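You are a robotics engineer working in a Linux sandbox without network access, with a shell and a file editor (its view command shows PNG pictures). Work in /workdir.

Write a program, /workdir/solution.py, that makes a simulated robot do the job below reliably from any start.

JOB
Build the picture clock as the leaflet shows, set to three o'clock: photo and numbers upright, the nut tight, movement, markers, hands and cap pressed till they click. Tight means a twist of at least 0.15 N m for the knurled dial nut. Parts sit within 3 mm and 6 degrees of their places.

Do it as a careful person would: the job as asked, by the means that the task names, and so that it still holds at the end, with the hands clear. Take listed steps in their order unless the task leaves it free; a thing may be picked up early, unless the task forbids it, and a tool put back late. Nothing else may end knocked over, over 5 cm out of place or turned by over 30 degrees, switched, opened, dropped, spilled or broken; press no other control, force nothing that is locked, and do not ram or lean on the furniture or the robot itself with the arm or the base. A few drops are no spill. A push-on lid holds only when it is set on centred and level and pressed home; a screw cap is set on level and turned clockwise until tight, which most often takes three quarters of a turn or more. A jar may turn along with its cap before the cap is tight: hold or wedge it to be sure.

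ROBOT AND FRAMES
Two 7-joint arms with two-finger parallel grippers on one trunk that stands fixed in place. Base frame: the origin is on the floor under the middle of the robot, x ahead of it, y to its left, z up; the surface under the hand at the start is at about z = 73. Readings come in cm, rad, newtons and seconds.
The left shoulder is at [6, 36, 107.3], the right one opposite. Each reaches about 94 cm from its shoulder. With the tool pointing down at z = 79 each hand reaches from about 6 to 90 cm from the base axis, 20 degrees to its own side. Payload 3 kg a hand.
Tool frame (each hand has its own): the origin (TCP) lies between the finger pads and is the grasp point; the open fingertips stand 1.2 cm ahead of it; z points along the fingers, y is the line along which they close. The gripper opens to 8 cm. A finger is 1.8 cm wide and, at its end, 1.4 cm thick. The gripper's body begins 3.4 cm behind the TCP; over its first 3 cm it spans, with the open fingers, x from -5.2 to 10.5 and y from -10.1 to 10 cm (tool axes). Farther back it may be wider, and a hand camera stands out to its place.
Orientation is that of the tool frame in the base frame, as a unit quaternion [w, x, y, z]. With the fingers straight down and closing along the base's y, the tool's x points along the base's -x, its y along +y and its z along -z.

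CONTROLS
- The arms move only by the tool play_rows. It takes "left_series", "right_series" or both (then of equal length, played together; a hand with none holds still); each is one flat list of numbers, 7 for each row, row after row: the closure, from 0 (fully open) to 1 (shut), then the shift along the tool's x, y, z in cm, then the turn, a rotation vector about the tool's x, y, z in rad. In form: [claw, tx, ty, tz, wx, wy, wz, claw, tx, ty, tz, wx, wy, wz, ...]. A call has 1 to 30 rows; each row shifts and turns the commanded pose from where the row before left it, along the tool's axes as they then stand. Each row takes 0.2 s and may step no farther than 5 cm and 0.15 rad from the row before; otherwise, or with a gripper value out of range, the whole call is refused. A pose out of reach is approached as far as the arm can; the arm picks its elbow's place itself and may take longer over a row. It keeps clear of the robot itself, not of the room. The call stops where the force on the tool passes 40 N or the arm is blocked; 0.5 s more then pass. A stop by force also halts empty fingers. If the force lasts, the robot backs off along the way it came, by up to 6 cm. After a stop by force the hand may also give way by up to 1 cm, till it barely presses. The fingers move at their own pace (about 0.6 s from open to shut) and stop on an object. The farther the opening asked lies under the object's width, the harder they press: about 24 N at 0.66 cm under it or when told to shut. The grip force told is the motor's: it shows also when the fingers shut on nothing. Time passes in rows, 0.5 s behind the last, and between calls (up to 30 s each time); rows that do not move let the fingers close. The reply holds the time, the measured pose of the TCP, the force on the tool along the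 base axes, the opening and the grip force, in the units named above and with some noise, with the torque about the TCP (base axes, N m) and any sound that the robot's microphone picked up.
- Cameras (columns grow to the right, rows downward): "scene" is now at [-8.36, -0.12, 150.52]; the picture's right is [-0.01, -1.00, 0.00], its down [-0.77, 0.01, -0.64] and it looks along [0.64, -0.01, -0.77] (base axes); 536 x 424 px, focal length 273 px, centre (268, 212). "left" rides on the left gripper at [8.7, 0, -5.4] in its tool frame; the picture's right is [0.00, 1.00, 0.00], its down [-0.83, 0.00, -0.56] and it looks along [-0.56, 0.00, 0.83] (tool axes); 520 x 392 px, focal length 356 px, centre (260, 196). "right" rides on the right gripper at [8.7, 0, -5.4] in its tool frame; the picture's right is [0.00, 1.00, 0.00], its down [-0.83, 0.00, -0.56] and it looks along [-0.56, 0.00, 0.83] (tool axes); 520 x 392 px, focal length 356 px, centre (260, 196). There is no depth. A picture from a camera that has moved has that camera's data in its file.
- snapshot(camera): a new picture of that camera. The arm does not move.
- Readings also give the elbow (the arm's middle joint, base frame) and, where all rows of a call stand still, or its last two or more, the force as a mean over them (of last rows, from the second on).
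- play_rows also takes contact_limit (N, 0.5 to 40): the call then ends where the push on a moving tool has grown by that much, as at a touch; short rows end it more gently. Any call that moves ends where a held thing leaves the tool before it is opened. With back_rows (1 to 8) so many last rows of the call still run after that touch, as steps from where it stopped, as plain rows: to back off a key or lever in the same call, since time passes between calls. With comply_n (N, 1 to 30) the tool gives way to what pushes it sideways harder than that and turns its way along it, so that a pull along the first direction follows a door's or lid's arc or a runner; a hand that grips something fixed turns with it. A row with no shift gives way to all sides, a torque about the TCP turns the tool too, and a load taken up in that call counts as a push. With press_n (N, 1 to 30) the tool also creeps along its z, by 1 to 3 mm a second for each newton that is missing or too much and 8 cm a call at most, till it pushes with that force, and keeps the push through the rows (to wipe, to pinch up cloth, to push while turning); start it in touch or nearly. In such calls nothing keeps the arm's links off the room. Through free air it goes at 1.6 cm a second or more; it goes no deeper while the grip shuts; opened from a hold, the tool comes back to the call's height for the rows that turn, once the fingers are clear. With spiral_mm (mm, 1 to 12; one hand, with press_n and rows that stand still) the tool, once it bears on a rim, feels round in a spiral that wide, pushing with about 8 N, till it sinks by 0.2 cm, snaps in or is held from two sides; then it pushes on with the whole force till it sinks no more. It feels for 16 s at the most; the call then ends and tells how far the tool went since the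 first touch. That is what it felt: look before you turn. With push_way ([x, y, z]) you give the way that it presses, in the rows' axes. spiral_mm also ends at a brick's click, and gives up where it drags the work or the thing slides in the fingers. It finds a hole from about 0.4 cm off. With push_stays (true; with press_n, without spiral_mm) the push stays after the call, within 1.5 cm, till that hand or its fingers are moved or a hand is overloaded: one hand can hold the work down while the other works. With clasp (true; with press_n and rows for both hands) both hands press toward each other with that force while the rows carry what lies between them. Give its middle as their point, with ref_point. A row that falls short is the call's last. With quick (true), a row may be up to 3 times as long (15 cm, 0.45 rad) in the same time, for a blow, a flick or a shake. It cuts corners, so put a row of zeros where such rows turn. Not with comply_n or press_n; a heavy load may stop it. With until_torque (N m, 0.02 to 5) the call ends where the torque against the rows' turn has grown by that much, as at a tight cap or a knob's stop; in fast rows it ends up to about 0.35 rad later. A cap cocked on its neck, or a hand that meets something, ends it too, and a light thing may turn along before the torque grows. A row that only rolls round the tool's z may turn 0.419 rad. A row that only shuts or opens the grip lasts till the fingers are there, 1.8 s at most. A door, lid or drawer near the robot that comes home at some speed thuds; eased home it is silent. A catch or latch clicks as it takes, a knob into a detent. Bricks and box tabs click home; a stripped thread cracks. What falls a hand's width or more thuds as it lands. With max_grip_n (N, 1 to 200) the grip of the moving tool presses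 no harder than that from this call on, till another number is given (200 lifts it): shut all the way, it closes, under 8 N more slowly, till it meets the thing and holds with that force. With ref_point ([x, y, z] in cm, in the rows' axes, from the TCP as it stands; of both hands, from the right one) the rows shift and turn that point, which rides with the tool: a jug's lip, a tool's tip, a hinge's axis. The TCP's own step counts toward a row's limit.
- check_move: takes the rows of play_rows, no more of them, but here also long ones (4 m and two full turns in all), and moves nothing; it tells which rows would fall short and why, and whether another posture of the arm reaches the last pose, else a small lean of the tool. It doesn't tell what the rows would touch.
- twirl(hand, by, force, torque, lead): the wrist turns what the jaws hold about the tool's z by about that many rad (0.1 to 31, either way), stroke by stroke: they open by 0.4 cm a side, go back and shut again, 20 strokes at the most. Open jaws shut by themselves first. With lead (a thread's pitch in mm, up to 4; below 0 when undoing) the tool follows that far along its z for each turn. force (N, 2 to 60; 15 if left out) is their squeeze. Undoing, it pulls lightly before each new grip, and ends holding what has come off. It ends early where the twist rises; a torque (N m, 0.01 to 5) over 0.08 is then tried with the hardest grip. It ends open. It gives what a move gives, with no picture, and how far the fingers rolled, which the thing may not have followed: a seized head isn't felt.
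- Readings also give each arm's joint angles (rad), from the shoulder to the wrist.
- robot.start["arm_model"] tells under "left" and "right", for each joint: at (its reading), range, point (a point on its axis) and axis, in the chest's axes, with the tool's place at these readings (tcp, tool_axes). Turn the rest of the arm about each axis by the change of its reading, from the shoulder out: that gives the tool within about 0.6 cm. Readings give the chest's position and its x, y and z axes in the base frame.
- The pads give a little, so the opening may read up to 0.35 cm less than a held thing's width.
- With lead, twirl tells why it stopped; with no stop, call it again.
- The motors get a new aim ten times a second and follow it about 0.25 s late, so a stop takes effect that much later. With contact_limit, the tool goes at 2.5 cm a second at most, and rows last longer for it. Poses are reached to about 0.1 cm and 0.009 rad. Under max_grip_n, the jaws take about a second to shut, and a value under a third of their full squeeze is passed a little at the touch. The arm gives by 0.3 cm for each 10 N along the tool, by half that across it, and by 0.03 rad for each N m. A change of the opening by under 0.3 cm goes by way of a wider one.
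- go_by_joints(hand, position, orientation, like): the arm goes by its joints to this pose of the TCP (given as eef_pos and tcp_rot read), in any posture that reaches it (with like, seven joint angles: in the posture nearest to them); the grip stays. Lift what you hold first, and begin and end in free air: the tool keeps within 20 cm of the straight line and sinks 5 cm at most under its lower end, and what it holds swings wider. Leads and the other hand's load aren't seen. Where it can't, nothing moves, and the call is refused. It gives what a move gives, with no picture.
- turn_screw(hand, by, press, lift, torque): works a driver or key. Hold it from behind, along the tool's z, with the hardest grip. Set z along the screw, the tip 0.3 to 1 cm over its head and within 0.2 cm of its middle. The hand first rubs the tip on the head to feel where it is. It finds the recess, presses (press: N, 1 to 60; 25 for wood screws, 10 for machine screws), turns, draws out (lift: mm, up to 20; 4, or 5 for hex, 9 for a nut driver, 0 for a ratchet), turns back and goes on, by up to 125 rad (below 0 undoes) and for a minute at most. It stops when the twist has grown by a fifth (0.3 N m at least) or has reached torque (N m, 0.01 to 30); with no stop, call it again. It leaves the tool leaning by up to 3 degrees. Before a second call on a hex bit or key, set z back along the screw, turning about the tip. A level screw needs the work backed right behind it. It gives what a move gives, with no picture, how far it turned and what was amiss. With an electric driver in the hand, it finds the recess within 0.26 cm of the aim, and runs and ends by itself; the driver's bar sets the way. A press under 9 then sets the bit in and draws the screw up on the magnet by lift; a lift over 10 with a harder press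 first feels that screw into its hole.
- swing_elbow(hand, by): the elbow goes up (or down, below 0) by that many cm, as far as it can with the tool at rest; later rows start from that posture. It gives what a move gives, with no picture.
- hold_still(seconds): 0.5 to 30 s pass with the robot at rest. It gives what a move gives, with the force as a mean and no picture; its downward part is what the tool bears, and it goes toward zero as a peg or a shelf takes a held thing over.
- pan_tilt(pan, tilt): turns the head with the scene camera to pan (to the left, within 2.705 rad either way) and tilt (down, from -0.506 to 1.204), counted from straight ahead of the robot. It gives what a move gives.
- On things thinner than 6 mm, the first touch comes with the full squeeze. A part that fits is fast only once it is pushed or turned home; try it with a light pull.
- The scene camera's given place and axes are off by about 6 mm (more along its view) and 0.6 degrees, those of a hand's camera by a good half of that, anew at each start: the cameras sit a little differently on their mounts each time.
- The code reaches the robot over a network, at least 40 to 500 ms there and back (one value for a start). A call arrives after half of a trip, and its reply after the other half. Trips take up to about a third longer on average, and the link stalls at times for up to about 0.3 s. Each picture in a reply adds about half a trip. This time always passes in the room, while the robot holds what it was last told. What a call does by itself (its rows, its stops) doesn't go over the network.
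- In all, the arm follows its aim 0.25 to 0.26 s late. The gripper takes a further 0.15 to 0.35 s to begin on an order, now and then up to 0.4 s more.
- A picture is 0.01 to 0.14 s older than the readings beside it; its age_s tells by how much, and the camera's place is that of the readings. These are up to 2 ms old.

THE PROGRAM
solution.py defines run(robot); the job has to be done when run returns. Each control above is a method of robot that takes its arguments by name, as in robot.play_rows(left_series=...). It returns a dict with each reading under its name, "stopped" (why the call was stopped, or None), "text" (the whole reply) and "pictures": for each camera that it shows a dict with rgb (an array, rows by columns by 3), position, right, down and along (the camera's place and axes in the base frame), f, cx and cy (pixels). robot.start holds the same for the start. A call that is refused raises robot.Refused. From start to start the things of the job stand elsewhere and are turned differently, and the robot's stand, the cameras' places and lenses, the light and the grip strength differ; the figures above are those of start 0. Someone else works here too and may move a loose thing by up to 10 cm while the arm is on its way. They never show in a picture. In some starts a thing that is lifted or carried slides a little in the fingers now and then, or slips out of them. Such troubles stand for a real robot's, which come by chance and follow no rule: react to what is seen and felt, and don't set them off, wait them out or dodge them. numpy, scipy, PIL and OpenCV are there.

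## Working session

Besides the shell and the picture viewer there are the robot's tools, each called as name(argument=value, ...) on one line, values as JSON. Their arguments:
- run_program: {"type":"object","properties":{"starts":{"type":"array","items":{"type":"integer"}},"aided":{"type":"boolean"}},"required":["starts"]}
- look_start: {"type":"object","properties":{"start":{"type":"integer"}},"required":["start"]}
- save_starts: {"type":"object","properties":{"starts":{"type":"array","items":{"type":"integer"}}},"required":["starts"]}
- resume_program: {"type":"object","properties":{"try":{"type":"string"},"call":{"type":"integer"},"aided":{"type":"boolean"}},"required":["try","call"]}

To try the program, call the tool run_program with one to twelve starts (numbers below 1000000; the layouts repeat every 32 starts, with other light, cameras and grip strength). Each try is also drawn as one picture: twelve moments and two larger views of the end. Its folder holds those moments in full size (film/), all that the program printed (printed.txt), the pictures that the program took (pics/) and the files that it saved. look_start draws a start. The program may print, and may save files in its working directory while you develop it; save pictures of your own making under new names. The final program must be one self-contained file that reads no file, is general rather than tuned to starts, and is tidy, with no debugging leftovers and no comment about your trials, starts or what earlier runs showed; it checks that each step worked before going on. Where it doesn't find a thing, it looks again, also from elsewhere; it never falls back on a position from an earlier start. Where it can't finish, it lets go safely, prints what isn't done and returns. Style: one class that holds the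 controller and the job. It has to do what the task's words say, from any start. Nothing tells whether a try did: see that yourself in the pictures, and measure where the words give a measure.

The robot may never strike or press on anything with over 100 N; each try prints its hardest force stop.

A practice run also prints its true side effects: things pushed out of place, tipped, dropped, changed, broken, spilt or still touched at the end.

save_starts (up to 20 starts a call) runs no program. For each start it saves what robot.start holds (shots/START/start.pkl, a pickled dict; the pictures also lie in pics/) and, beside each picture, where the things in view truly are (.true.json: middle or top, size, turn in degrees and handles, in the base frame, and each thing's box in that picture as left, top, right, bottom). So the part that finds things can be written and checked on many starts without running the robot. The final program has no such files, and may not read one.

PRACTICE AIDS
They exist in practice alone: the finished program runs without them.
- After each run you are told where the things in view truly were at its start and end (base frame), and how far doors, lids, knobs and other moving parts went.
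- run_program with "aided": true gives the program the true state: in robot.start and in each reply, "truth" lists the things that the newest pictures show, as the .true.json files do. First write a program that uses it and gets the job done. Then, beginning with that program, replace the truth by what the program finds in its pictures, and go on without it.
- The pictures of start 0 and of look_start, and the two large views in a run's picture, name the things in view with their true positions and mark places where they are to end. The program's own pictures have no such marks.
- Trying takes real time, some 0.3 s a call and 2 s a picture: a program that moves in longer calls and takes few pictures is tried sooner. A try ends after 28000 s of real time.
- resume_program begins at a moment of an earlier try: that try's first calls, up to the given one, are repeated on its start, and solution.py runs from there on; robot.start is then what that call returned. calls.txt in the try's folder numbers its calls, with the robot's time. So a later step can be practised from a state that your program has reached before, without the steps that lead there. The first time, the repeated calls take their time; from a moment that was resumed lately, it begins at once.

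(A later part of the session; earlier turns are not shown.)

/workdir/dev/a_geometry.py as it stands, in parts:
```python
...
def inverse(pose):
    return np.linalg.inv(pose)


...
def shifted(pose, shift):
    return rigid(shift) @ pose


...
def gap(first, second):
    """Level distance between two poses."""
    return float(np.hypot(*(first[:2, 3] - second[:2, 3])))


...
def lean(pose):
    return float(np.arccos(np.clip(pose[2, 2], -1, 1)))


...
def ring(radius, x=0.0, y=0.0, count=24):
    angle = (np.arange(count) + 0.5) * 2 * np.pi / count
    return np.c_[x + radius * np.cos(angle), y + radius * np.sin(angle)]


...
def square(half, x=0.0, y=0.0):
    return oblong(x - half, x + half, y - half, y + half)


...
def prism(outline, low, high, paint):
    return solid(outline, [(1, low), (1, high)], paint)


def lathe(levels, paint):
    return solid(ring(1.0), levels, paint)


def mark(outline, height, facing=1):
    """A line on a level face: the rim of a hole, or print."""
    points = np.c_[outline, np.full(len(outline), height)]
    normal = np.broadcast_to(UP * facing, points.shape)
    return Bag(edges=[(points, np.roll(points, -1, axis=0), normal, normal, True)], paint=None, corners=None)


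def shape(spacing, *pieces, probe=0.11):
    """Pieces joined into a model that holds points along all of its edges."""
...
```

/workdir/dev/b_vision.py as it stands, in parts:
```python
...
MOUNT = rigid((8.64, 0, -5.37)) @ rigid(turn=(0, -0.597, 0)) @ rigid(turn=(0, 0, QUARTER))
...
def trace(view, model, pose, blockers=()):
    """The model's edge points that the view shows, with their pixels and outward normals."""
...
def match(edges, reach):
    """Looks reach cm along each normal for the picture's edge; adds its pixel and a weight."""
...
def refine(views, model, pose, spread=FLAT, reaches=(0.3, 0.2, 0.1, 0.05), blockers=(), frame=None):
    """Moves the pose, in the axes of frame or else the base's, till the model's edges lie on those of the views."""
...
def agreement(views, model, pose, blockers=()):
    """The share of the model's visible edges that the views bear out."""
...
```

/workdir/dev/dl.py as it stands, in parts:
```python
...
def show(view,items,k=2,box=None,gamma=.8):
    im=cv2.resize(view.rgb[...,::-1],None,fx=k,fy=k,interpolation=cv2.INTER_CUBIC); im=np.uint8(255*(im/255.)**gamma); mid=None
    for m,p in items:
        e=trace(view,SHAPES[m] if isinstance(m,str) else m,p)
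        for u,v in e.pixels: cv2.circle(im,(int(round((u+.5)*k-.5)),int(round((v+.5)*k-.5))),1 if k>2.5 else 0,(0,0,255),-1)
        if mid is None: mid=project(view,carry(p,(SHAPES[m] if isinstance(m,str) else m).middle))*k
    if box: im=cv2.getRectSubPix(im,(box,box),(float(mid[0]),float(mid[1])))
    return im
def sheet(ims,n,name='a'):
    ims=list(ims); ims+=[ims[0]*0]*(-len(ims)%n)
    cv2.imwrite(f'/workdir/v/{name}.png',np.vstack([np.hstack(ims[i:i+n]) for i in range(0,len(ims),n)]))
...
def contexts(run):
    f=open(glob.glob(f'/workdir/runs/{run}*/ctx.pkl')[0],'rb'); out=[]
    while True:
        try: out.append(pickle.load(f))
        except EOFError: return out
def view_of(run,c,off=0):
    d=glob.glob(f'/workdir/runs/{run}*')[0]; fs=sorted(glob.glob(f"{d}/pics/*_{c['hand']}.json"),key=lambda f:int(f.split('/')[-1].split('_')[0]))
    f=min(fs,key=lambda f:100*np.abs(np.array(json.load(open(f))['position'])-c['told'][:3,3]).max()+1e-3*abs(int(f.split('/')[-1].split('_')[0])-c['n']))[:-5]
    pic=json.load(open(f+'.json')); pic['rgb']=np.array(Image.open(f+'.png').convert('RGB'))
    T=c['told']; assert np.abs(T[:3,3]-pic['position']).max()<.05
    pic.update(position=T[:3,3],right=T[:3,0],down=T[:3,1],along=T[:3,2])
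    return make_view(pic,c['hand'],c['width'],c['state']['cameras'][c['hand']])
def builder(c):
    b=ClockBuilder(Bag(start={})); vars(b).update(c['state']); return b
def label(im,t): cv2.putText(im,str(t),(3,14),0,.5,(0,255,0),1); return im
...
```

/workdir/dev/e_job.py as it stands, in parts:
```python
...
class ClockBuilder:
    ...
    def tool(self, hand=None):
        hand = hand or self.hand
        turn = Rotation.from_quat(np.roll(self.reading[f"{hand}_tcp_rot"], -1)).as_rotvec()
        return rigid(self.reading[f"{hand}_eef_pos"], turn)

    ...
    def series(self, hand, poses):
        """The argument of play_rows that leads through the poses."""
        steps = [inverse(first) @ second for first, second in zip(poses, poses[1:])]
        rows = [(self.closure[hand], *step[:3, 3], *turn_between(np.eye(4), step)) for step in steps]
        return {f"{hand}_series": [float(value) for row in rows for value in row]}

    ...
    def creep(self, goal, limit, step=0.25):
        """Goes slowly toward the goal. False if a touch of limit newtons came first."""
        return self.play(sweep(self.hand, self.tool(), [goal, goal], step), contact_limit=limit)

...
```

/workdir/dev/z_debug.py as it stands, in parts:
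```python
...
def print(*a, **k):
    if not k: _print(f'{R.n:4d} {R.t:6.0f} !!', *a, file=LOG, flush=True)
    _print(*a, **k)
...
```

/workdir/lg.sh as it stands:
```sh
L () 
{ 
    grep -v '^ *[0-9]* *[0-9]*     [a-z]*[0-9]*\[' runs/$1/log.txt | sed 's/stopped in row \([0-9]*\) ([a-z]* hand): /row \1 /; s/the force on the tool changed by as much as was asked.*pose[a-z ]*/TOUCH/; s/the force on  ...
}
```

View /workdir/v/a.png

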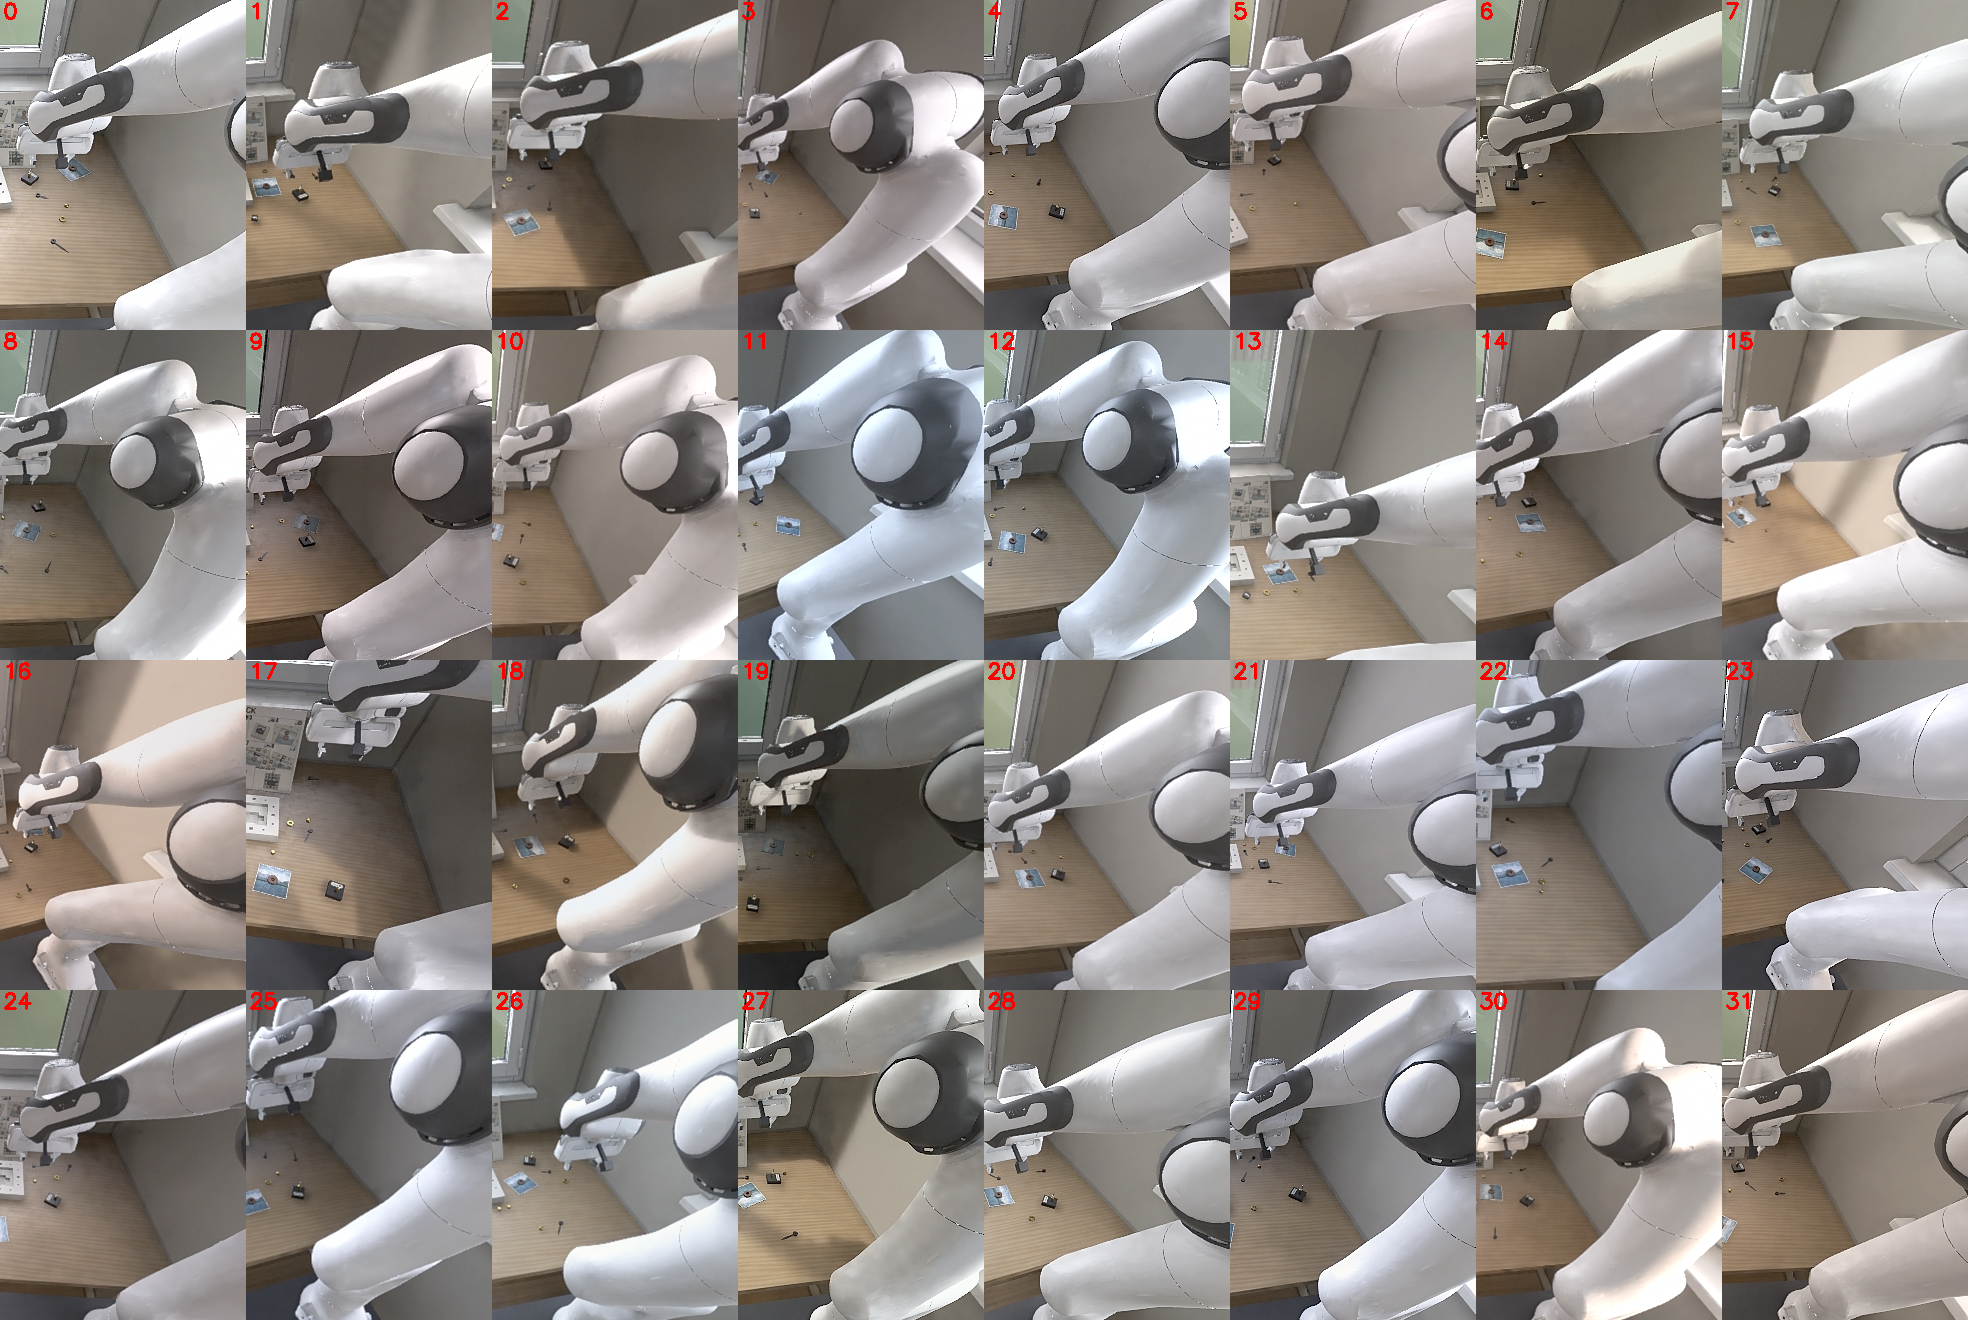

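```bash
cd /workdir; . lg.sh; L 019_start32 190 | awk '/STEP nut/{f=1} f' | grep -v "contact_limit': [45]} .*w [0-9.]* $" | grep -v '  case \[' | sed 's/TRUE [a-z ]*/T /; s/play_rows //; s/contact_limit/cl/' | head -135
```

```text
 101    196 STEP nut real 194 cpu 45
 102    196   choose nut[52.13 -32.92 73.00 h-4.0 l0.0] m0.60 right final cost 0.1 open 3.8 [52.13 -32.92 74.40 y-4 p-0] -> [66.63 -3.28 78.10 y99 p-0]
 106    207   inspect True nut[52.09 -32.98 73.00 h-4.0 l0.0] m0.65 d[-0.04 -0.06  0.  ] r[0. 0. 0.] T [52.1, -32.9, 73.4] y45.0 t0
 113    218   picked w 2.48
 115    222   firm 0.67 slid 0.8 d[-0.04 -0.05  0.17] r[-0.02  0.41 -0.18]
 115    222   hold d[-0.04 -0.05  0.17] r[-0.02  0.41 -0.18] agr 0.29->0.80 mid [66.5  -3.15 84.17] [66.51 -3.15 83.77 h99.6 l0.6] T [66.4, -3.2, 84.3] y153.0 t0
 119    227   firm 0.77 slid 0.77 d[ 0.01 -0.01  0.  ] r[-0.26  0.1   0.68]
 119    227   hold d[ 0.01 -0.01  0.  ] r[-0.05  0.09  0.05] agr 0.76->0.77 mid [66.7  -3.27 80.84] [66.70 -3.27 80.44 h99.1 l0.3] T [66.6, -3.3, 80.9] y152.0 t1
 123    235     {'cl': 3} pos [66.51, -3.31, 78.79] F [-1.2, 0.1, -0.6] w 2.47 row 15 TOUCH
 123    235   home True [0.03 0.04 4.22 h-0.1 l0.2] seat [0.00 0.00 3.70 h0.0 l0.0]
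 129    297     twirl {'hand': 'right', 'by': 15, 'force': 25, 'torque': 0.25, 'lead': 0.2} pos [66.52, -3.34, 77.92] F [-1.4, 0.3, 0.0] w 3.9 
 129    297       ['fingers rolled: 14.992']
 134    362     twirl {'hand': 'right', 'by': 15, 'force': 25, 'torque': 0.25, 'lead': 0.2} pos [66.52, -3.42, 77.94] F [-0.1, 0.1, -0.1] w 3.9 
 134    362       ['fingers rolled: 14.992']
 139    432     twirl {'hand': 'right', 'by': 15, 'force': 25, 'torque': 0.25, 'lead': 0.2} pos [66.51, -3.33, 78.11] F [0.2, 0.3, -0.3] w 3.83 the twist at the wrist rose to the torque aske
 139    432       ['fingers rolled: 10.21']
 141    434   verify d[-0.   -0.   -0.04] r[-0.05  0.02 -0.34] 0.64 T [66.5, -3.4, 77.1] y137.0 t0
 141    434 STEP tile 9 real 374 cpu 50
 143    439   check_move left hand would fall short: row 5, 6, 7 (row 5: the arm is stretched; short by 4.1 cm and 0.401 rad; another posture of the arm reaches the last pose)
 144    439   choose tile9[71.35 23.77 73.00 h-58.3 l0.0] m0.65 left aside cost 6.4 open 3.8 [71.69 23.98 75.58 y32 p37] -> [37.00 -1.01 75.58 y-178 p37]
 148    447   inspect True tile9[71.36 23.76 73.00 h-58.6 l0.0] m0.75 d[ 0.01 -0.02  0.  ] r[ 0.    0.   -0.33] T [71.4, 23.8, 73.8] y-58.0 t0
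 157    461   picked w 2.53
 157    461   lay [37.40 -1.00 73.00 h91.7 l0.0]
 160    469   firm 0.68 slid 0.89 d[-0.4  -0.01 -0.29] r[ -0.03 -18.99  -0.07]
 160    469   hold d[-0.4  -0.01 -0.29] r[ -0.03 -18.99  -0.07] agr 0.36->0.89 mid [37.14 -0.99 76.3 ] [36.86 -1.00 75.50 h91.8 l19.1] T [37.2, -0.9, 76.3] y92.0 t0
 164    476     {'cl': 2} pos [36.72, -1.03, 75.41] F [0.0, 0.7, 0.8] w 2.53 row 9 TOUCH
 167    480 STEP tile 9 real 404 cpu 53
 170    489   choose tile9[37.43 -1.00 73.00 h91.8 l0.0] m0.75 right final cost 0.0 open 3.8 [37.43 -1.00 75.28 y92 p-0] -> [67.83 -11.08 78.08 y99 p-0]
 174    497   inspect True tile9[37.92 -0.97 73.00 h92.3 l0.0] m0.64 d[0.5  0.04 0.  ] r[0.  0.  0.6] T [37.9, -1.0, 73.8] y92.0 t0
 182    509   picked w 2.53
 184    514   firm 0.66 slid 0.88 d[-0.41 -0.04 -0.05] r[-0.45 -9.32 -1.3 ]
 184    514   hold d[-0.41 -0.04 -0.05] r[-0.45 -9.32 -1.3 ] agr 0.37->0.88 mid [ 67.85 -10.86  81.34] [67.82 -10.73 80.50 h100.3 l9.2] T [67.8, -11.1, 81.4] y100.0 t1
 188    518   firm 0.64 slid 0.71 d[ 0.75  0.05 -0.12] r[ 0.62 11.99  0.96]
 188    518   hold d[ 0.02  0.   -0.  ] r[ 0.01  0.16 -0.23] agr 0.62->0.64 mid [ 67.83 -11.18  78.11] [67.83 -11.18 77.26 h99.5 l0.3] T [67.8, -11.4, 78.2] y99.0 t9
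 188    518 !! Setback: the part has shifted too far in the fingers
 188    518 FREE
 189    520   lay [43.20 -5.40 73.00 h99.4 l0.3]
 191    524   firm 0.54 slid 0.68 d[0.24 0.   0.18] r[ 0.06 10.29 -0.08]
 191    524   hold d[0.24 0.   0.18] r[ 0.06 10.29 -0.08] agr 0.54->0.68 mid [43.24 -5.5  76.09] [43.26 -5.65 75.25 h99.8 l10.0] T [43.2, -5.6, 76.3] y99.0 t9
 193    529     {'cl': 2} pos [43.34, -5.63, 75.21] F [-0.3, 0.3, -0.5] w 2.53 row 10 TOUCH
 196    533 STEP tile 9 real 439 cpu 57
 197    533   choose tile9[43.36 -5.42 73.00 h99.3 l0.0] m0.64 right final cost 0.0 open 3.8 [43.36 -5.42 75.28 y99 p-0] -> [67.86 -11.09 78.08 y99 p-0]
 201    539   inspect True tile9[43.32 -5.56 73.00 h96.3 l0.0] m0.52 d[-0.04 -0.14  0.  ] r[ 0.    0.   -3.08] T [43.2, -5.6, 73.8] y98.0 t0
 209    552   picked w 2.5
 210    554     {} pos [60.73, -9.33, 82.28] F [2.3, 0.4, -0.4] w 0.02 row 10 the held thing left the tool; the commanded pose is now the measured one
 210    554 !! Setback: the part slipped out of the fingers
 210    554 FREE
 211    556 STEP tile 9 real 453 cpu 59
 211    556   search [60.73 -9.33 82.28]
 217    563     new ['tile9[48.81 -6.86 73.00 h95.7 l0.0] m0.49'] gone []
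 218    563   choose tile9[48.81 -6.86 73.00 h95.7 l0.0] m0.49 right final cost 0.0 open 3.8 [48.81 -6.86 75.28 y96 p-0] -> [67.86 -11.09 78.08 y99 p-0]
 222    576   inspect True tile9[48.86 -6.84 73.00 h96.4 l0.0] m0.54 d[0.06 0.02 0.  ] r[0.  0.  0.7] T [48.8, -6.7, 73.8] y96.0 t0
 231    590   picked w 2.51
 233    593   firm 0.64 slid 0.84 d[-0.45 -0.05  0.19] r[0.34 0.03 0.14]
 233    593   hold d[-0.45 -0.05  0.19] r[0.34 0.03 0.14] agr 0.27->0.84 mid [ 67.85 -10.56  81.3 ] [67.85 -10.56 80.45 h99.2 l0.3] T [67.8, -10.9, 81.6] y99.0 t0
 237    598   firm 0.87 slid 0.87 d[-0.05  0.    0.04] r[ 0.1  -0.22  0.03]
 237    598   hold d[ 0.   -0.    0.01] r[ 0.01  0.   -0.06] agr 0.86->0.87 mid [ 67.95 -11.06  78.15] [67.95 -11.06 77.30 h99.2 l0.2] T [67.9, -11.4, 78.4] y99.0 t0
 238    600     {'cl': 3} pos [67.89, -11.47, 78.81] F [0.3, 0.7, 0.3] w 2.5 row 6 TOUCH
 239    605     {'press_n': 12, 'spiral_mm': 3} pos [67.74, -11.17, 78.04] F [-0.3, 0.5, 0.4] w 2.5 row 3 it sank and bears again, or is held from two sides; the commanded pose is 
 239    605   home True [-7.44 0.08 2.57 h-0.4 l0.3] seat [-7.80 0.00 2.80 h0.0 l0.0]
 242    609   verify d[-0.01  0.02 -0.14] r[-0.3  -0.08 -0.09] 0.76 T [67.7, -11.1, 76.7] y99.0 t0
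 242    609 STEP tile 6 real 496 cpu 67
 244    614   choose tile6[49.78 7.96 73.00 h-3.7 l0.0] m0.53 left final cost 1.0 open 3.8 [49.76 7.76 75.43 y-94 p-11] -> [74.46 -2.12 78.23 y9 p-11]
 248    622   inspect True tile6[49.74 7.95 73.00 h-2.9 l0.0] m0.65 d[-0.04 -0.02  0.  ] r[0.   0.   0.77] T [49.8, 8.1, 73.8] y-4.0 t0
 257    636   picked w 2.48
 259    640   firm 0.73 slid 0.83 d[-0.06 -0.    0.15] r[ 0.17  0.44 -0.61]
 259    640   hold d[ 0.09 -0.    0.02] r[ 0.    0.4  -0.52] agr 0.52->0.73 mid [74.17 -2.27 81.49] [74.17 -2.28 80.64 h99.4 l0.3] T [74.1, -2.2, 81.5] y99.0 t0
 263    645   firm 0.78 slid 0.84 d[-0.16 -0.    0.12] r[ 0.08 -0.17  0.01]
 263    645   hold d[-0.05  0.    0.04] r[ 0.    0.03 -0.24] agr 0.73->0.78 mid [74.21 -2.3  78.16] [74.21 -2.29 77.31 h99.2 l0.2] T [74.1, -2.3, 78.2] y98.0 t0
 265    649     {'cl': 3} pos [74.49, -2.09, 78.27] F [1.2, -0.4, -2.5] w 2.48 row 8 TOUCH: snap
 265    649   home True [0.08 -7.87 2.75 h0.0 l0.2] seat [0.00 -7.80 2.80 h0.0 l0.0]
 268    653   verify d[ 0.02 -0.    0.  ] r[-0.06  0.4  -0.62] 0.85 T [74.2, -2.1, 76.7] y98.0 t0
 268    653 STEP tile 3 real 527 cpu 71
 269    653   choose tile3[47.77 17.65 73.00 h157.0 l0.0] m0.59 left final cost 0.0 open 3.8 [47.77 17.65 75.28 y-23 p-0] -> [65.26 4.25 78.08 y-81 p-0]
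 273    661   inspect True tile3[47.81 17.64 73.00 h157.1 l0.0] m0.68 d[ 0.03 -0.01  0.  ] r[0.   0.   0.06] T [47.8, 17.7, 73.8] y157.0 t0
 281    674   picked w 2.48
 283    677   firm 0.61 slid 0.78 d[-0.21 -0.01  0.21] r[-0.06  0.04 -0.64]
 283    677   hold d[-0.21 -0.01  0.21] r[-0.06  0.04 -0.64] agr 0.45->0.78 mid [65.32  4.07 81.29] [65.32 4.06 80.44 h100.1 l0.2] T [65.3, 4.4, 81.5] y100.0 t1
 287    682   firm 0.84 slid 0.83 d[-0.02 -0.01  0.01] r[ 0.2  -0.01  0.34]
 287    682   hold d[-0.03 -0.    0.02] r[ 0.02 -0.02  0.03] agr 0.84->0.84 mid [65.28  4.25 78.11] [65.28 4.25 77.26 h99.2 l0.4] T [65.3, 4.6, 78.3] y99.0 t0
 289    686     {'cl': 3} pos [65.22, 4.35, 78.73] F [-0.5, -0.1, 0.4] w 2.47 row 7 TOUCH
 290    688     {'press_n': 12, 'spiral_mm': 3} pos [65.2, 4.31, 78.09] F [0.2, -0.3, -0.3] w 2.47 row 3 it sank and bears again, or is held from two sides; the commanded pose is n
 290    688   home True [7.64 0.03 2.56 h0.0 l0.3] seat [7.80 0.00 2.80 h0.0 l0.0]
 293    692   verify d[-0.   -0.02 -0.08] r[ 0.37  0.01 -0.56] 0.76 T [65.2, 4.4, 76.7] y99.0 t0
 293    692 STEP tile 12 real 560 cpu 74
 294    692   choose tile12[76.39 20.66 73.00 h66.4 l0.0] m0.63 left final cost 0.2 open 3.8 [76.39 20.66 75.28 y-24 p-0] -> [58.77 -4.70 78.08 y9 p-0]
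 298    699   inspect True tile12[76.44 20.61 73.00 h66.0 l0.0] m0.70 d[ 0.04 -0.05  0.  ] r[ 0.   0.  -0.4] T [76.4, 20.7, 73.8] y66.0 t0
 304    710   picked w 2.47
 306    714   firm 0.77 slid 0.81 d[-0.16 -0.01  0.21] r[-0.13  0.97 -0.27]
 306    714   hold d[-0.03 -0.01  0.04] r[ 0.   -0.28 -0.06] agr 0.68->0.77 mid [58.92 -4.8  81.29] [58.93 -4.80 80.44 h99.5 l0.4] T [58.8, -4.8, 81.3] y99.0 t0
 310    719   firm 0.79 slid 0.89 d[-0.12 -0.01  0.13] r[ 0.04  0.43 -0.09]
 310    719   hold d[-0.03 -0.    0.04] r[-0.    0.08 -0.1 ] agr 0.72->0.79 mid [58.82 -4.64 78.13] [58.83 -4.65 77.28 h99.2 l0.4] T [58.7, -4.6, 78.2] y99.0 t1
 314    725     {'cl': 3} pos [58.79, -4.65, 78.72] F [-1.1, -0.5, 0.3] w 2.47 row 6 TOUCH
 315    727     {'press_n': 12, 'spiral_mm': 3} pos [58.81, -4.59, 78.08] F [0.5, -1.2, -0.8] w 2.47 row 3 it sank and bears again, or is held from two sides; the commanded pose is
 315    727   home True [0.06 7.66 2.72 h-0.1 l0.3] seat [0.00 7.80 2.80 h0.0 l0.0]
 318    730   verify d[ 0.02  0.   -0.08] r[-0.03  0.48 -0.4 ] 0.67 T [58.7, -4.6, 76.7] y99.0 t0
 318    730 STEP stud 1 real 595 cpu 77
 319    730   choose stud[71.59 10.41 73.00 h2.2 l0.0] m0.53 left final cost 1.1 open 2.8 [71.30 10.68 75.28 y-43 p-0] -> [62.94 -11.59 78.08 y-36 p-0]
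 323    740   inspect True stud[71.59 10.37 73.00 h2.2 l0.0] m0.67 d[ 0.   -0.04  0.  ] r[0. 0. 0.] T [71.6, 10.5, 73.8] y77.0 t0
 332    753   picked w 1.44
 333    757     {} pos [62.85, -11.64, 82.78] F [0.4, 0.8, 0.0] w 0.0 row 14 the held thing left the tool; the commanded pose is now the measured one
 333    757 !! Setback: the part slipped out of the fingers
 333    757 FREE
 334    758 STEP stud 1 real 614 cpu 80
 334    758   search [ 62.85 -11.64  82.78]
 340    766     new ['cap[63.28 -11.77 77.40 h79.5 l90.0] m0.40'] gone []
 340    766   search [71.31 10.63 77.83]
 346    778     new [] gone []
 347    778   choose stud[75.30 11.09 73.00 h4.1 l0.0] m0.53 left final cost 3.4 open 2.8 [75.15 11.22 75.28 y-41 p-0] -> [63.29 -11.63 78.08 y-96 p-0]
 351    790   inspect False stud[76.27 10.22 73.34 h138.5 l63.0] m0.70 d[ 0.98 -0.87  0.34] r[-74.16  25.12 117.71] T [75.3, 11.2, 73.8] y-85.0 t0
 352    792 STEP stud 1 real 642 cpu 89
 353    792   choose stud[36.19 15.73 73.00 h-0.4 l0.0] m0.55 left final cost 1.7 open 2.8 [36.19 15.73 75.28 y-30 p-0] -> [63.27 -11.83 78.08 y-111 p-0]
 357    802   inspect True stud[36.25 15.70 73.00 h-0.4 l0.0] m0.65 d[ 0.05 -0.02  0.  ] r[0. 0. 0.] T [36.2, 15.8, 73.8] y-91.0 t0
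 364    813   picked w 1.47
 366    818   firm 0.64 slid 0.79 d[-0.16 -0.01  0.18] r[ 0.07 -2.38 -0.41]
 366    818   hold d[-0.16 -0.01  0.18] r[ 0.07 -2.38 -0.41] agr 0.36->0.79 mid [ 63.24 -11.85  81.25] [63.22 -11.88 80.40 h-79.9 l2.3] T [63.3, -11.6, 81.4] y-170.0 t0
 366    818 !! Setback: the part has shifted too far in the fingers
 366    818 FREE
 367    820   lay [43.20 -5.40 73.00 h-80.3 l0.0]
 369    823   firm 0.7 slid 0.77 d[-0.11 -0.01  0.12] r[0.15 0.8  0.43]
 369    823   hold d[-0.01 -0.    0.01] r[0.02 0.01 0.07] agr 0.69->0.70 mid [43.24 -5.6  76.32] [43.23 -5.60 75.47 h-80.1 l0.3] T [43.3, -5.3, 76.5] y-170.0 t2
 373    830     {'cl': 2} pos [43.25, -5.3, 75.34] F [-0.2, -0.6, 0.1] w 1.47 row 10 TOUCH
 376    834 STEP stud 1 real 675 cpu 93
 378    841   choose stud[43.19 -5.46 73.00 h-80.7 l0.0] m0.65 right final cost 1.3 open 2.8 [43.19 -5.46 75.28 y39 p-0] -> [63.25 -11.87 78.08 y69 p-0]
 382    848   inspect False stud[44.18 -4.29 73.34 h-133.3 l63.0] m0.61 d[1.   1.17 0.34] r[ 62.26 -19.04 -47.11] T [43.2, -5.2, 73.8] y-171.0 t0
 383    850 STEP stud 1 real 687 cpu 96
 385    856   choose stud[42.77 19.46 73.00 h0.7 l0.0] m0.54 left final cost 1.7 open 2.8 [42.77 19.46 75.28 y-14 p-0] -> [63.25 -11.87 78.08 y-111 p-0]
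 389    863   inspect True stud[42.80 19.46 73.00 h0.7 l0.0] m0.63 d[ 0.03 -0.01  0.  ] r[0. 0. 0.] T [42.7, 19.6, 73.8] y0.0 t0
 398    876   picked w 1.48
 400    880   firm 0.71 slid 0.78 d[-0.22 -0.01  0.12] r[ 0.12 -1.89  0.08]
 400    880   hold d[-0.08 -0.01  0.03] r[-0.03 -0.04  0.06] agr 0.60->0.71 mid [ 63.28 -11.89  81.6 ] [63.28 -11.89 80.75 h-95.6 l0.4] T [63.3, -11.7, 81.6] y-97.0 t0
 400    880 !! Setback: the part has shifted too far in the fingers
 400    880 FREE
 401    882   lay [36.80 0.80 73.00 h-95.6 l0.2]
 403    886   firm 0.59 slid 0.75 d[-0.2  -0.    0.19] r[-0.29  0.22 -0.09]
```

```bash
cd /workdir; cat > dev/q13.py <<'E'
exec(open('/workdir/dev/dl.py').read())
ims=[]
run=sys.argv[1]; ns=list(map(int,sys.argv[2:]))
for c in contexts(run):
    if c['n'] in ns:
        v=view_of(run,c); b=builder(c)
        if b.held: it=[(b.held.part.kind,v.tool@b.held.pose)]
        else:
            p=min(b.loose,key=lambda p:gap(p.pose,v.tool)); it=[(p.kind,p.pose)]
        ims.append(label(show(v,it,3,400,.6),c['n']))
sheet(ims,5)
E
python dev/q13.py 019_start32 160 184 188 233 259 283 174 201 248 273 366 400 349 351 382
```

```text
(no output)
```

View /workdir/v/a.png

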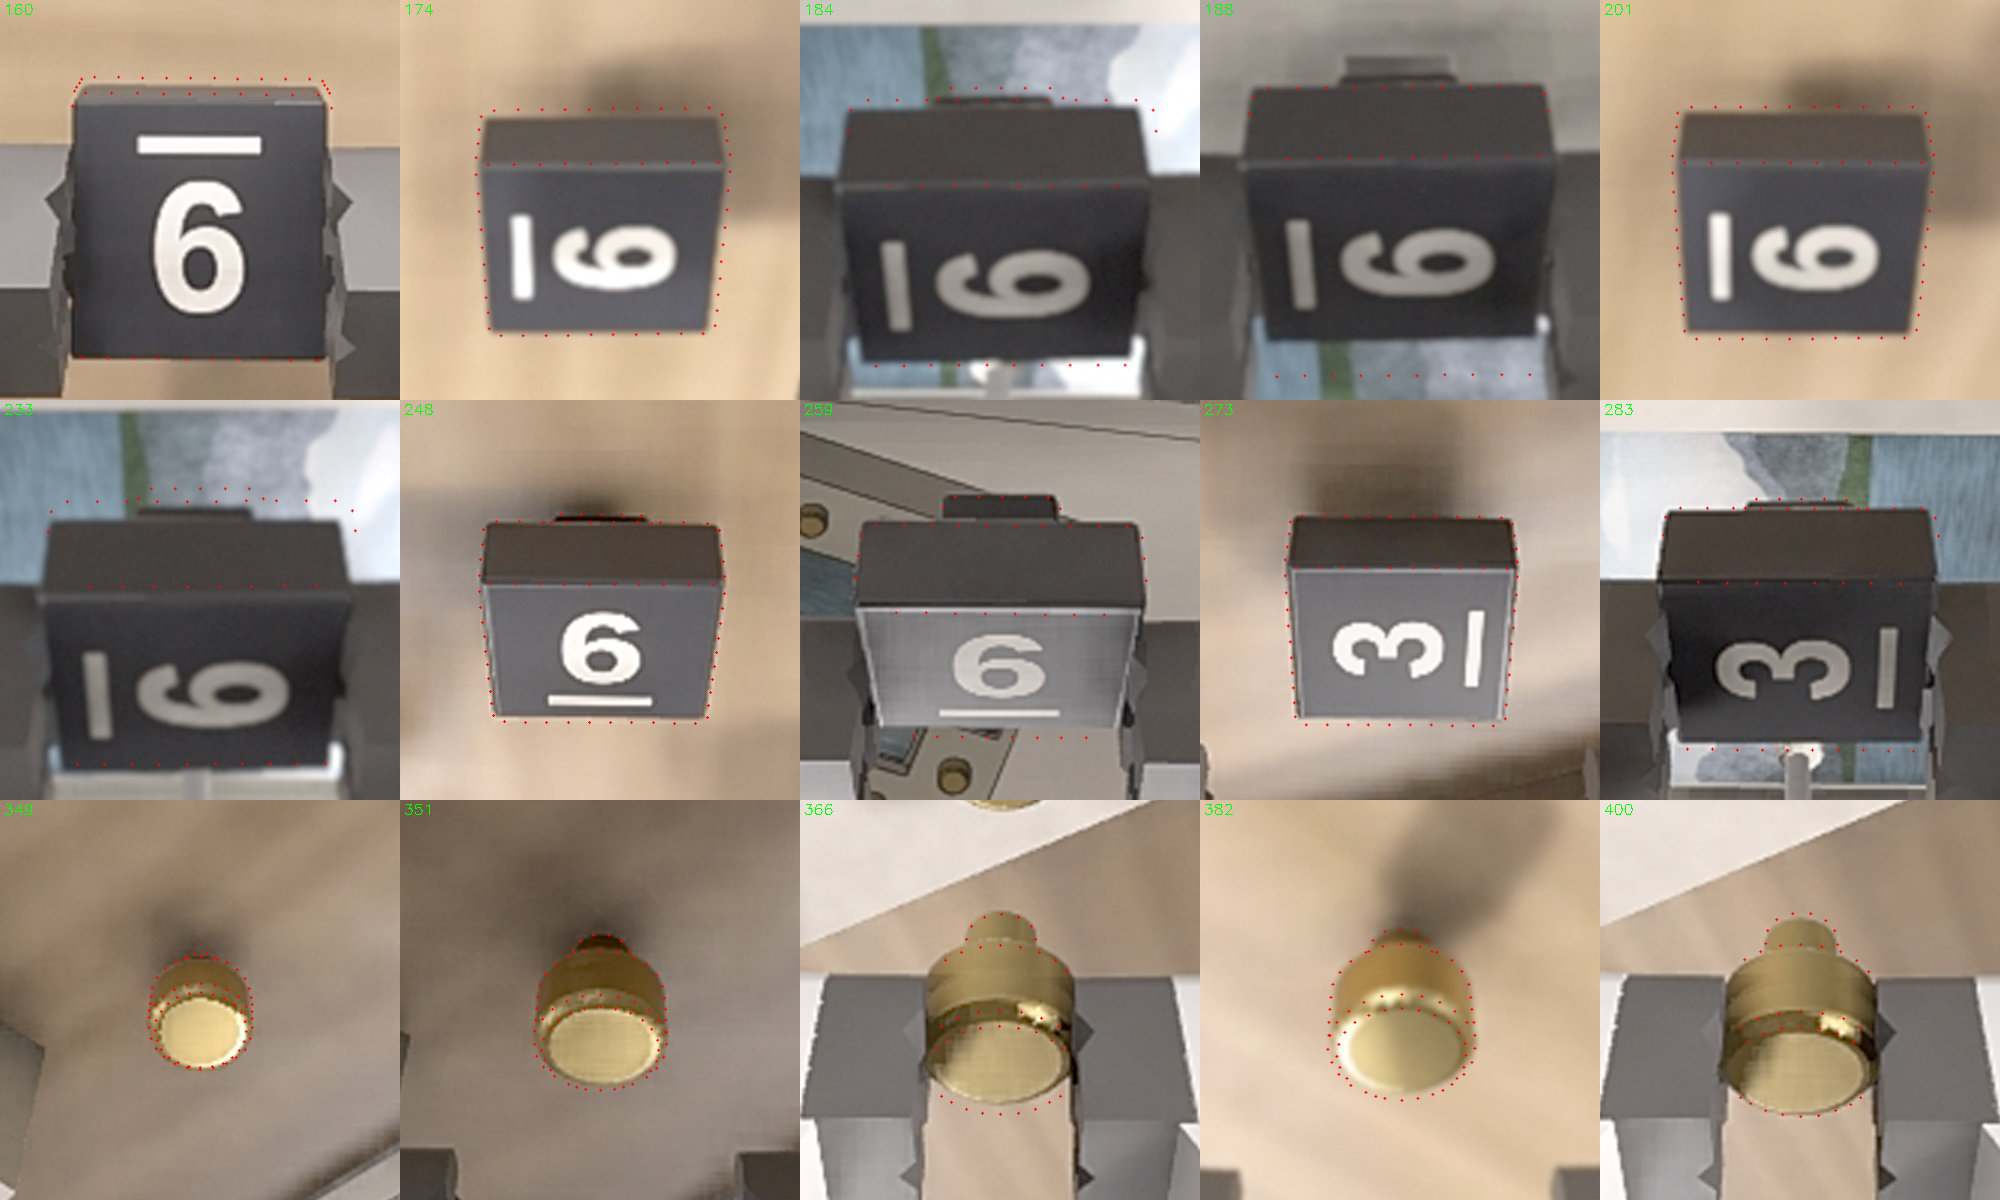

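```bash
cd /workdir; cat > dev/q14.py <<'E'
exec(open('/workdir/dev/dl.py').read())
kind=sys.argv[1]; D=[]
for run in sys.argv[2:]:
    C=contexts(run); n=0
    for i,c in enumerate(C):
        b=builder(c)
        if c['stage']=='inspect' and C[i-1]['stage']=='inspect' and abs(c['n']-C[i-1]['n'])==2:
            tool=c['told']@inverse(MOUNT); p=min(b.loose,key=lambda p:gap(p.pose,tool))
            if p.kind!=kind or lean(p.pose)>.1: continue
            pose=p.pose
        elif c['stage']=='insert' and C[i-1]['stage']=='inspect' and b.held.part.kind==kind:
            pose=c['told']@inverse(MOUNT)@b.held.pose
        else: continue
        n+=1
        if n<=8: D.append((view_of(run,c),pose,run[-2:]+c['hand'][0]+c['stage'][3]))
MK={'tile':(lambda q:shape(0.25,prism(square(q[0]),q[1],q[2],'dark'),prism(square(q[3]),q[4],q[1],'dark')),[1.27,.82,1.68,.58,0.02]),
 'stud':(lambda q:shape(0.2,lathe([(q[0],q[1]),(q[0],q[2]),(q[3],q[4])],'brass'),prism(ring(q[5],count=12),q[6],q[1],'brass')),[.78,.82,1.52,.64,1.7,.39,0.02]),
 'cap':(lambda q:shape(0.2,lathe([(q[0],q[5]),(q[0],q[1]),(q[2],q[3]),(q[4],1.1)],'brass')),[.8,.7,.65,.97,.35,0]),
 'nut':(lambda q:shape(0.3,lathe([(q[1],0),(q[0],q[2]),(q[0],q[3]-q[2]),(q[1],q[3])],'brass'),mark(ring(q[4],count=16),q[3]),mark(ring(q[5],count=16),0,-1)),[1.3,1.2,.12,.8,.63,.62])}
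mk,q=MK[kind]; q=np.array(q)
def sharp(v,m,p):
    e=match(trace(v,m,p),.08); return e.length@(e.clear*np.exp(-(e.offset/1.0)**2))/(20+e.length.sum())
def score(q):
    m=mk(q); P=[refine([v],m,p,(.2,.2,0,0,0,.05),(.1,.05)) for v,p,_ in D]
    return np.mean([sharp(v,m,p) for (v,_,_),p in zip(D,P)]),P
m=mk(q); D=[(v,max((refine([v],m,shifted(p,s*v.tool[:3,0]),(.2,.2,0,0,0,.05)) for s in (0,-.15,.15)),key=lambda x:agreement([v],m,x)),t) for v,p,t in D]
best=score(q)[0]; print(len(D),best)
for step in (.03,.02,.01):
  for k in range(len(q)):
    for d in (step,-step):
        r=q.copy(); r[k]+=d; s=score(r)[0]
        if s>best: best,q=s,r; break
  print(q,best,flush=True)
P=score(q)[1]; m=mk(q)
print(*[f"{t}:{(refine([v],m,p,(.5,.5,.5,0,0,.05),(.1,.05,.05))[2,3]-p[2,3]):.2f}/{agreement([v],m,p):.2f}" for (v,_,t),p in zip(D,P)])
sheet([show(v,[(m,p)],3,330,.6) for (v,_,_),p in list(zip(D,P))[::2][:12]],6,kind)
E
(timeout 500 python dev/q14.py tile 019_start32 019_start34 019_start36 019_start38 019_start39 > v/o1.txt 2>&1 & timeout 500 python dev/q14.py stud 019_start32 019_start36 019_start39 > v/o2.txt 2>&1; wait); cat v/o1.txt v/o2.txt; python -c "
import cv2,numpy as np; cv2.imwrite('v/a.png',np.vstack([cv2.imread('v/tile.png'),cv2.imread('v/stud.png')]))"
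```

```text
37 0.7157542504903308
[1.27 0.82 1.68 0.58 0.05] 0.7160470496768885
[1.27 0.82 1.68 0.58 0.03] 0.7169625164985349
[1.27 0.81 1.67 0.58 0.02] 0.7191304656279085
32lp:-0.04/0.78 32rp:-0.10/0.81 32re:-0.09/0.82 32rp:-0.12/0.76 32rp:-0.10/0.78 32re:-0.01/0.83 32lp:0.06/0.84 32le:-0.04/0.82 34lp:-0.12/0.77 34lp:0.15/0.79 34le:-0.02/0.90 34lp:0.11/0.71 34le:-0.01/0.87 34rp:-0.05/0.81 34re:0.01/0.89 36lp:-0.12/0.82 36le:-0.11/0.82 36lp:-0.12/0.85 36le:-0.05/0.84 36rp:0.01/0.05 36rp:0.04/0.83 36re:0.07/0.78 36rp:0.07/0.80 38lp:0.18/0.77 38le:0.05/0.86 38rp:0.02/0.85 38re:0.02/0.90 38rp:-0.12/0.82 38re:0.05/0.85 39rp:0.07/0.76 39re:0.00/0.91 39rp:0.07/0.79 39re:-0.04/0.84 39lp:0.06/0.77 39rp:0.04/0.85 39re:0.03/0.75 39rp:0.02/0.84
24 0.651198383644524
[0.78 0.79 1.52 0.64 1.67 0.39 0.05] 0.7031875428800639
[0.78 0.77 1.52 0.66 1.67 0.39 0.05] 0.7142836189230466
[0.78 0.78 1.52 0.66 1.67 0.4  0.06] 0.7207184180920624
32lp:0.01/0.76 32lp:-0.07/0.76 32lp:0.07/0.76 32le:0.05/0.80 32rp:-0.03/0.75 32lp:0.10/0.81 32le:0.09/0.80 32rp:-0.10/0.75 36lp:-0.02/0.82 36le:-0.02/0.78 36lp:-0.08/0.81 36le:-0.10/0.79 36lp:-0.06/0.73 36lp:0.05/0.73 36le:-0.15/0.76 36lp:-0.08/0.77 39rp:0.08/0.83 39re:-0.01/0.83 39rp:0.12/0.78 39re:-0.01/0.83 39rp:0.06/0.84 39re:0.01/0.84 39rp:0.03/0.81 39re:-0.00/0.84
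```

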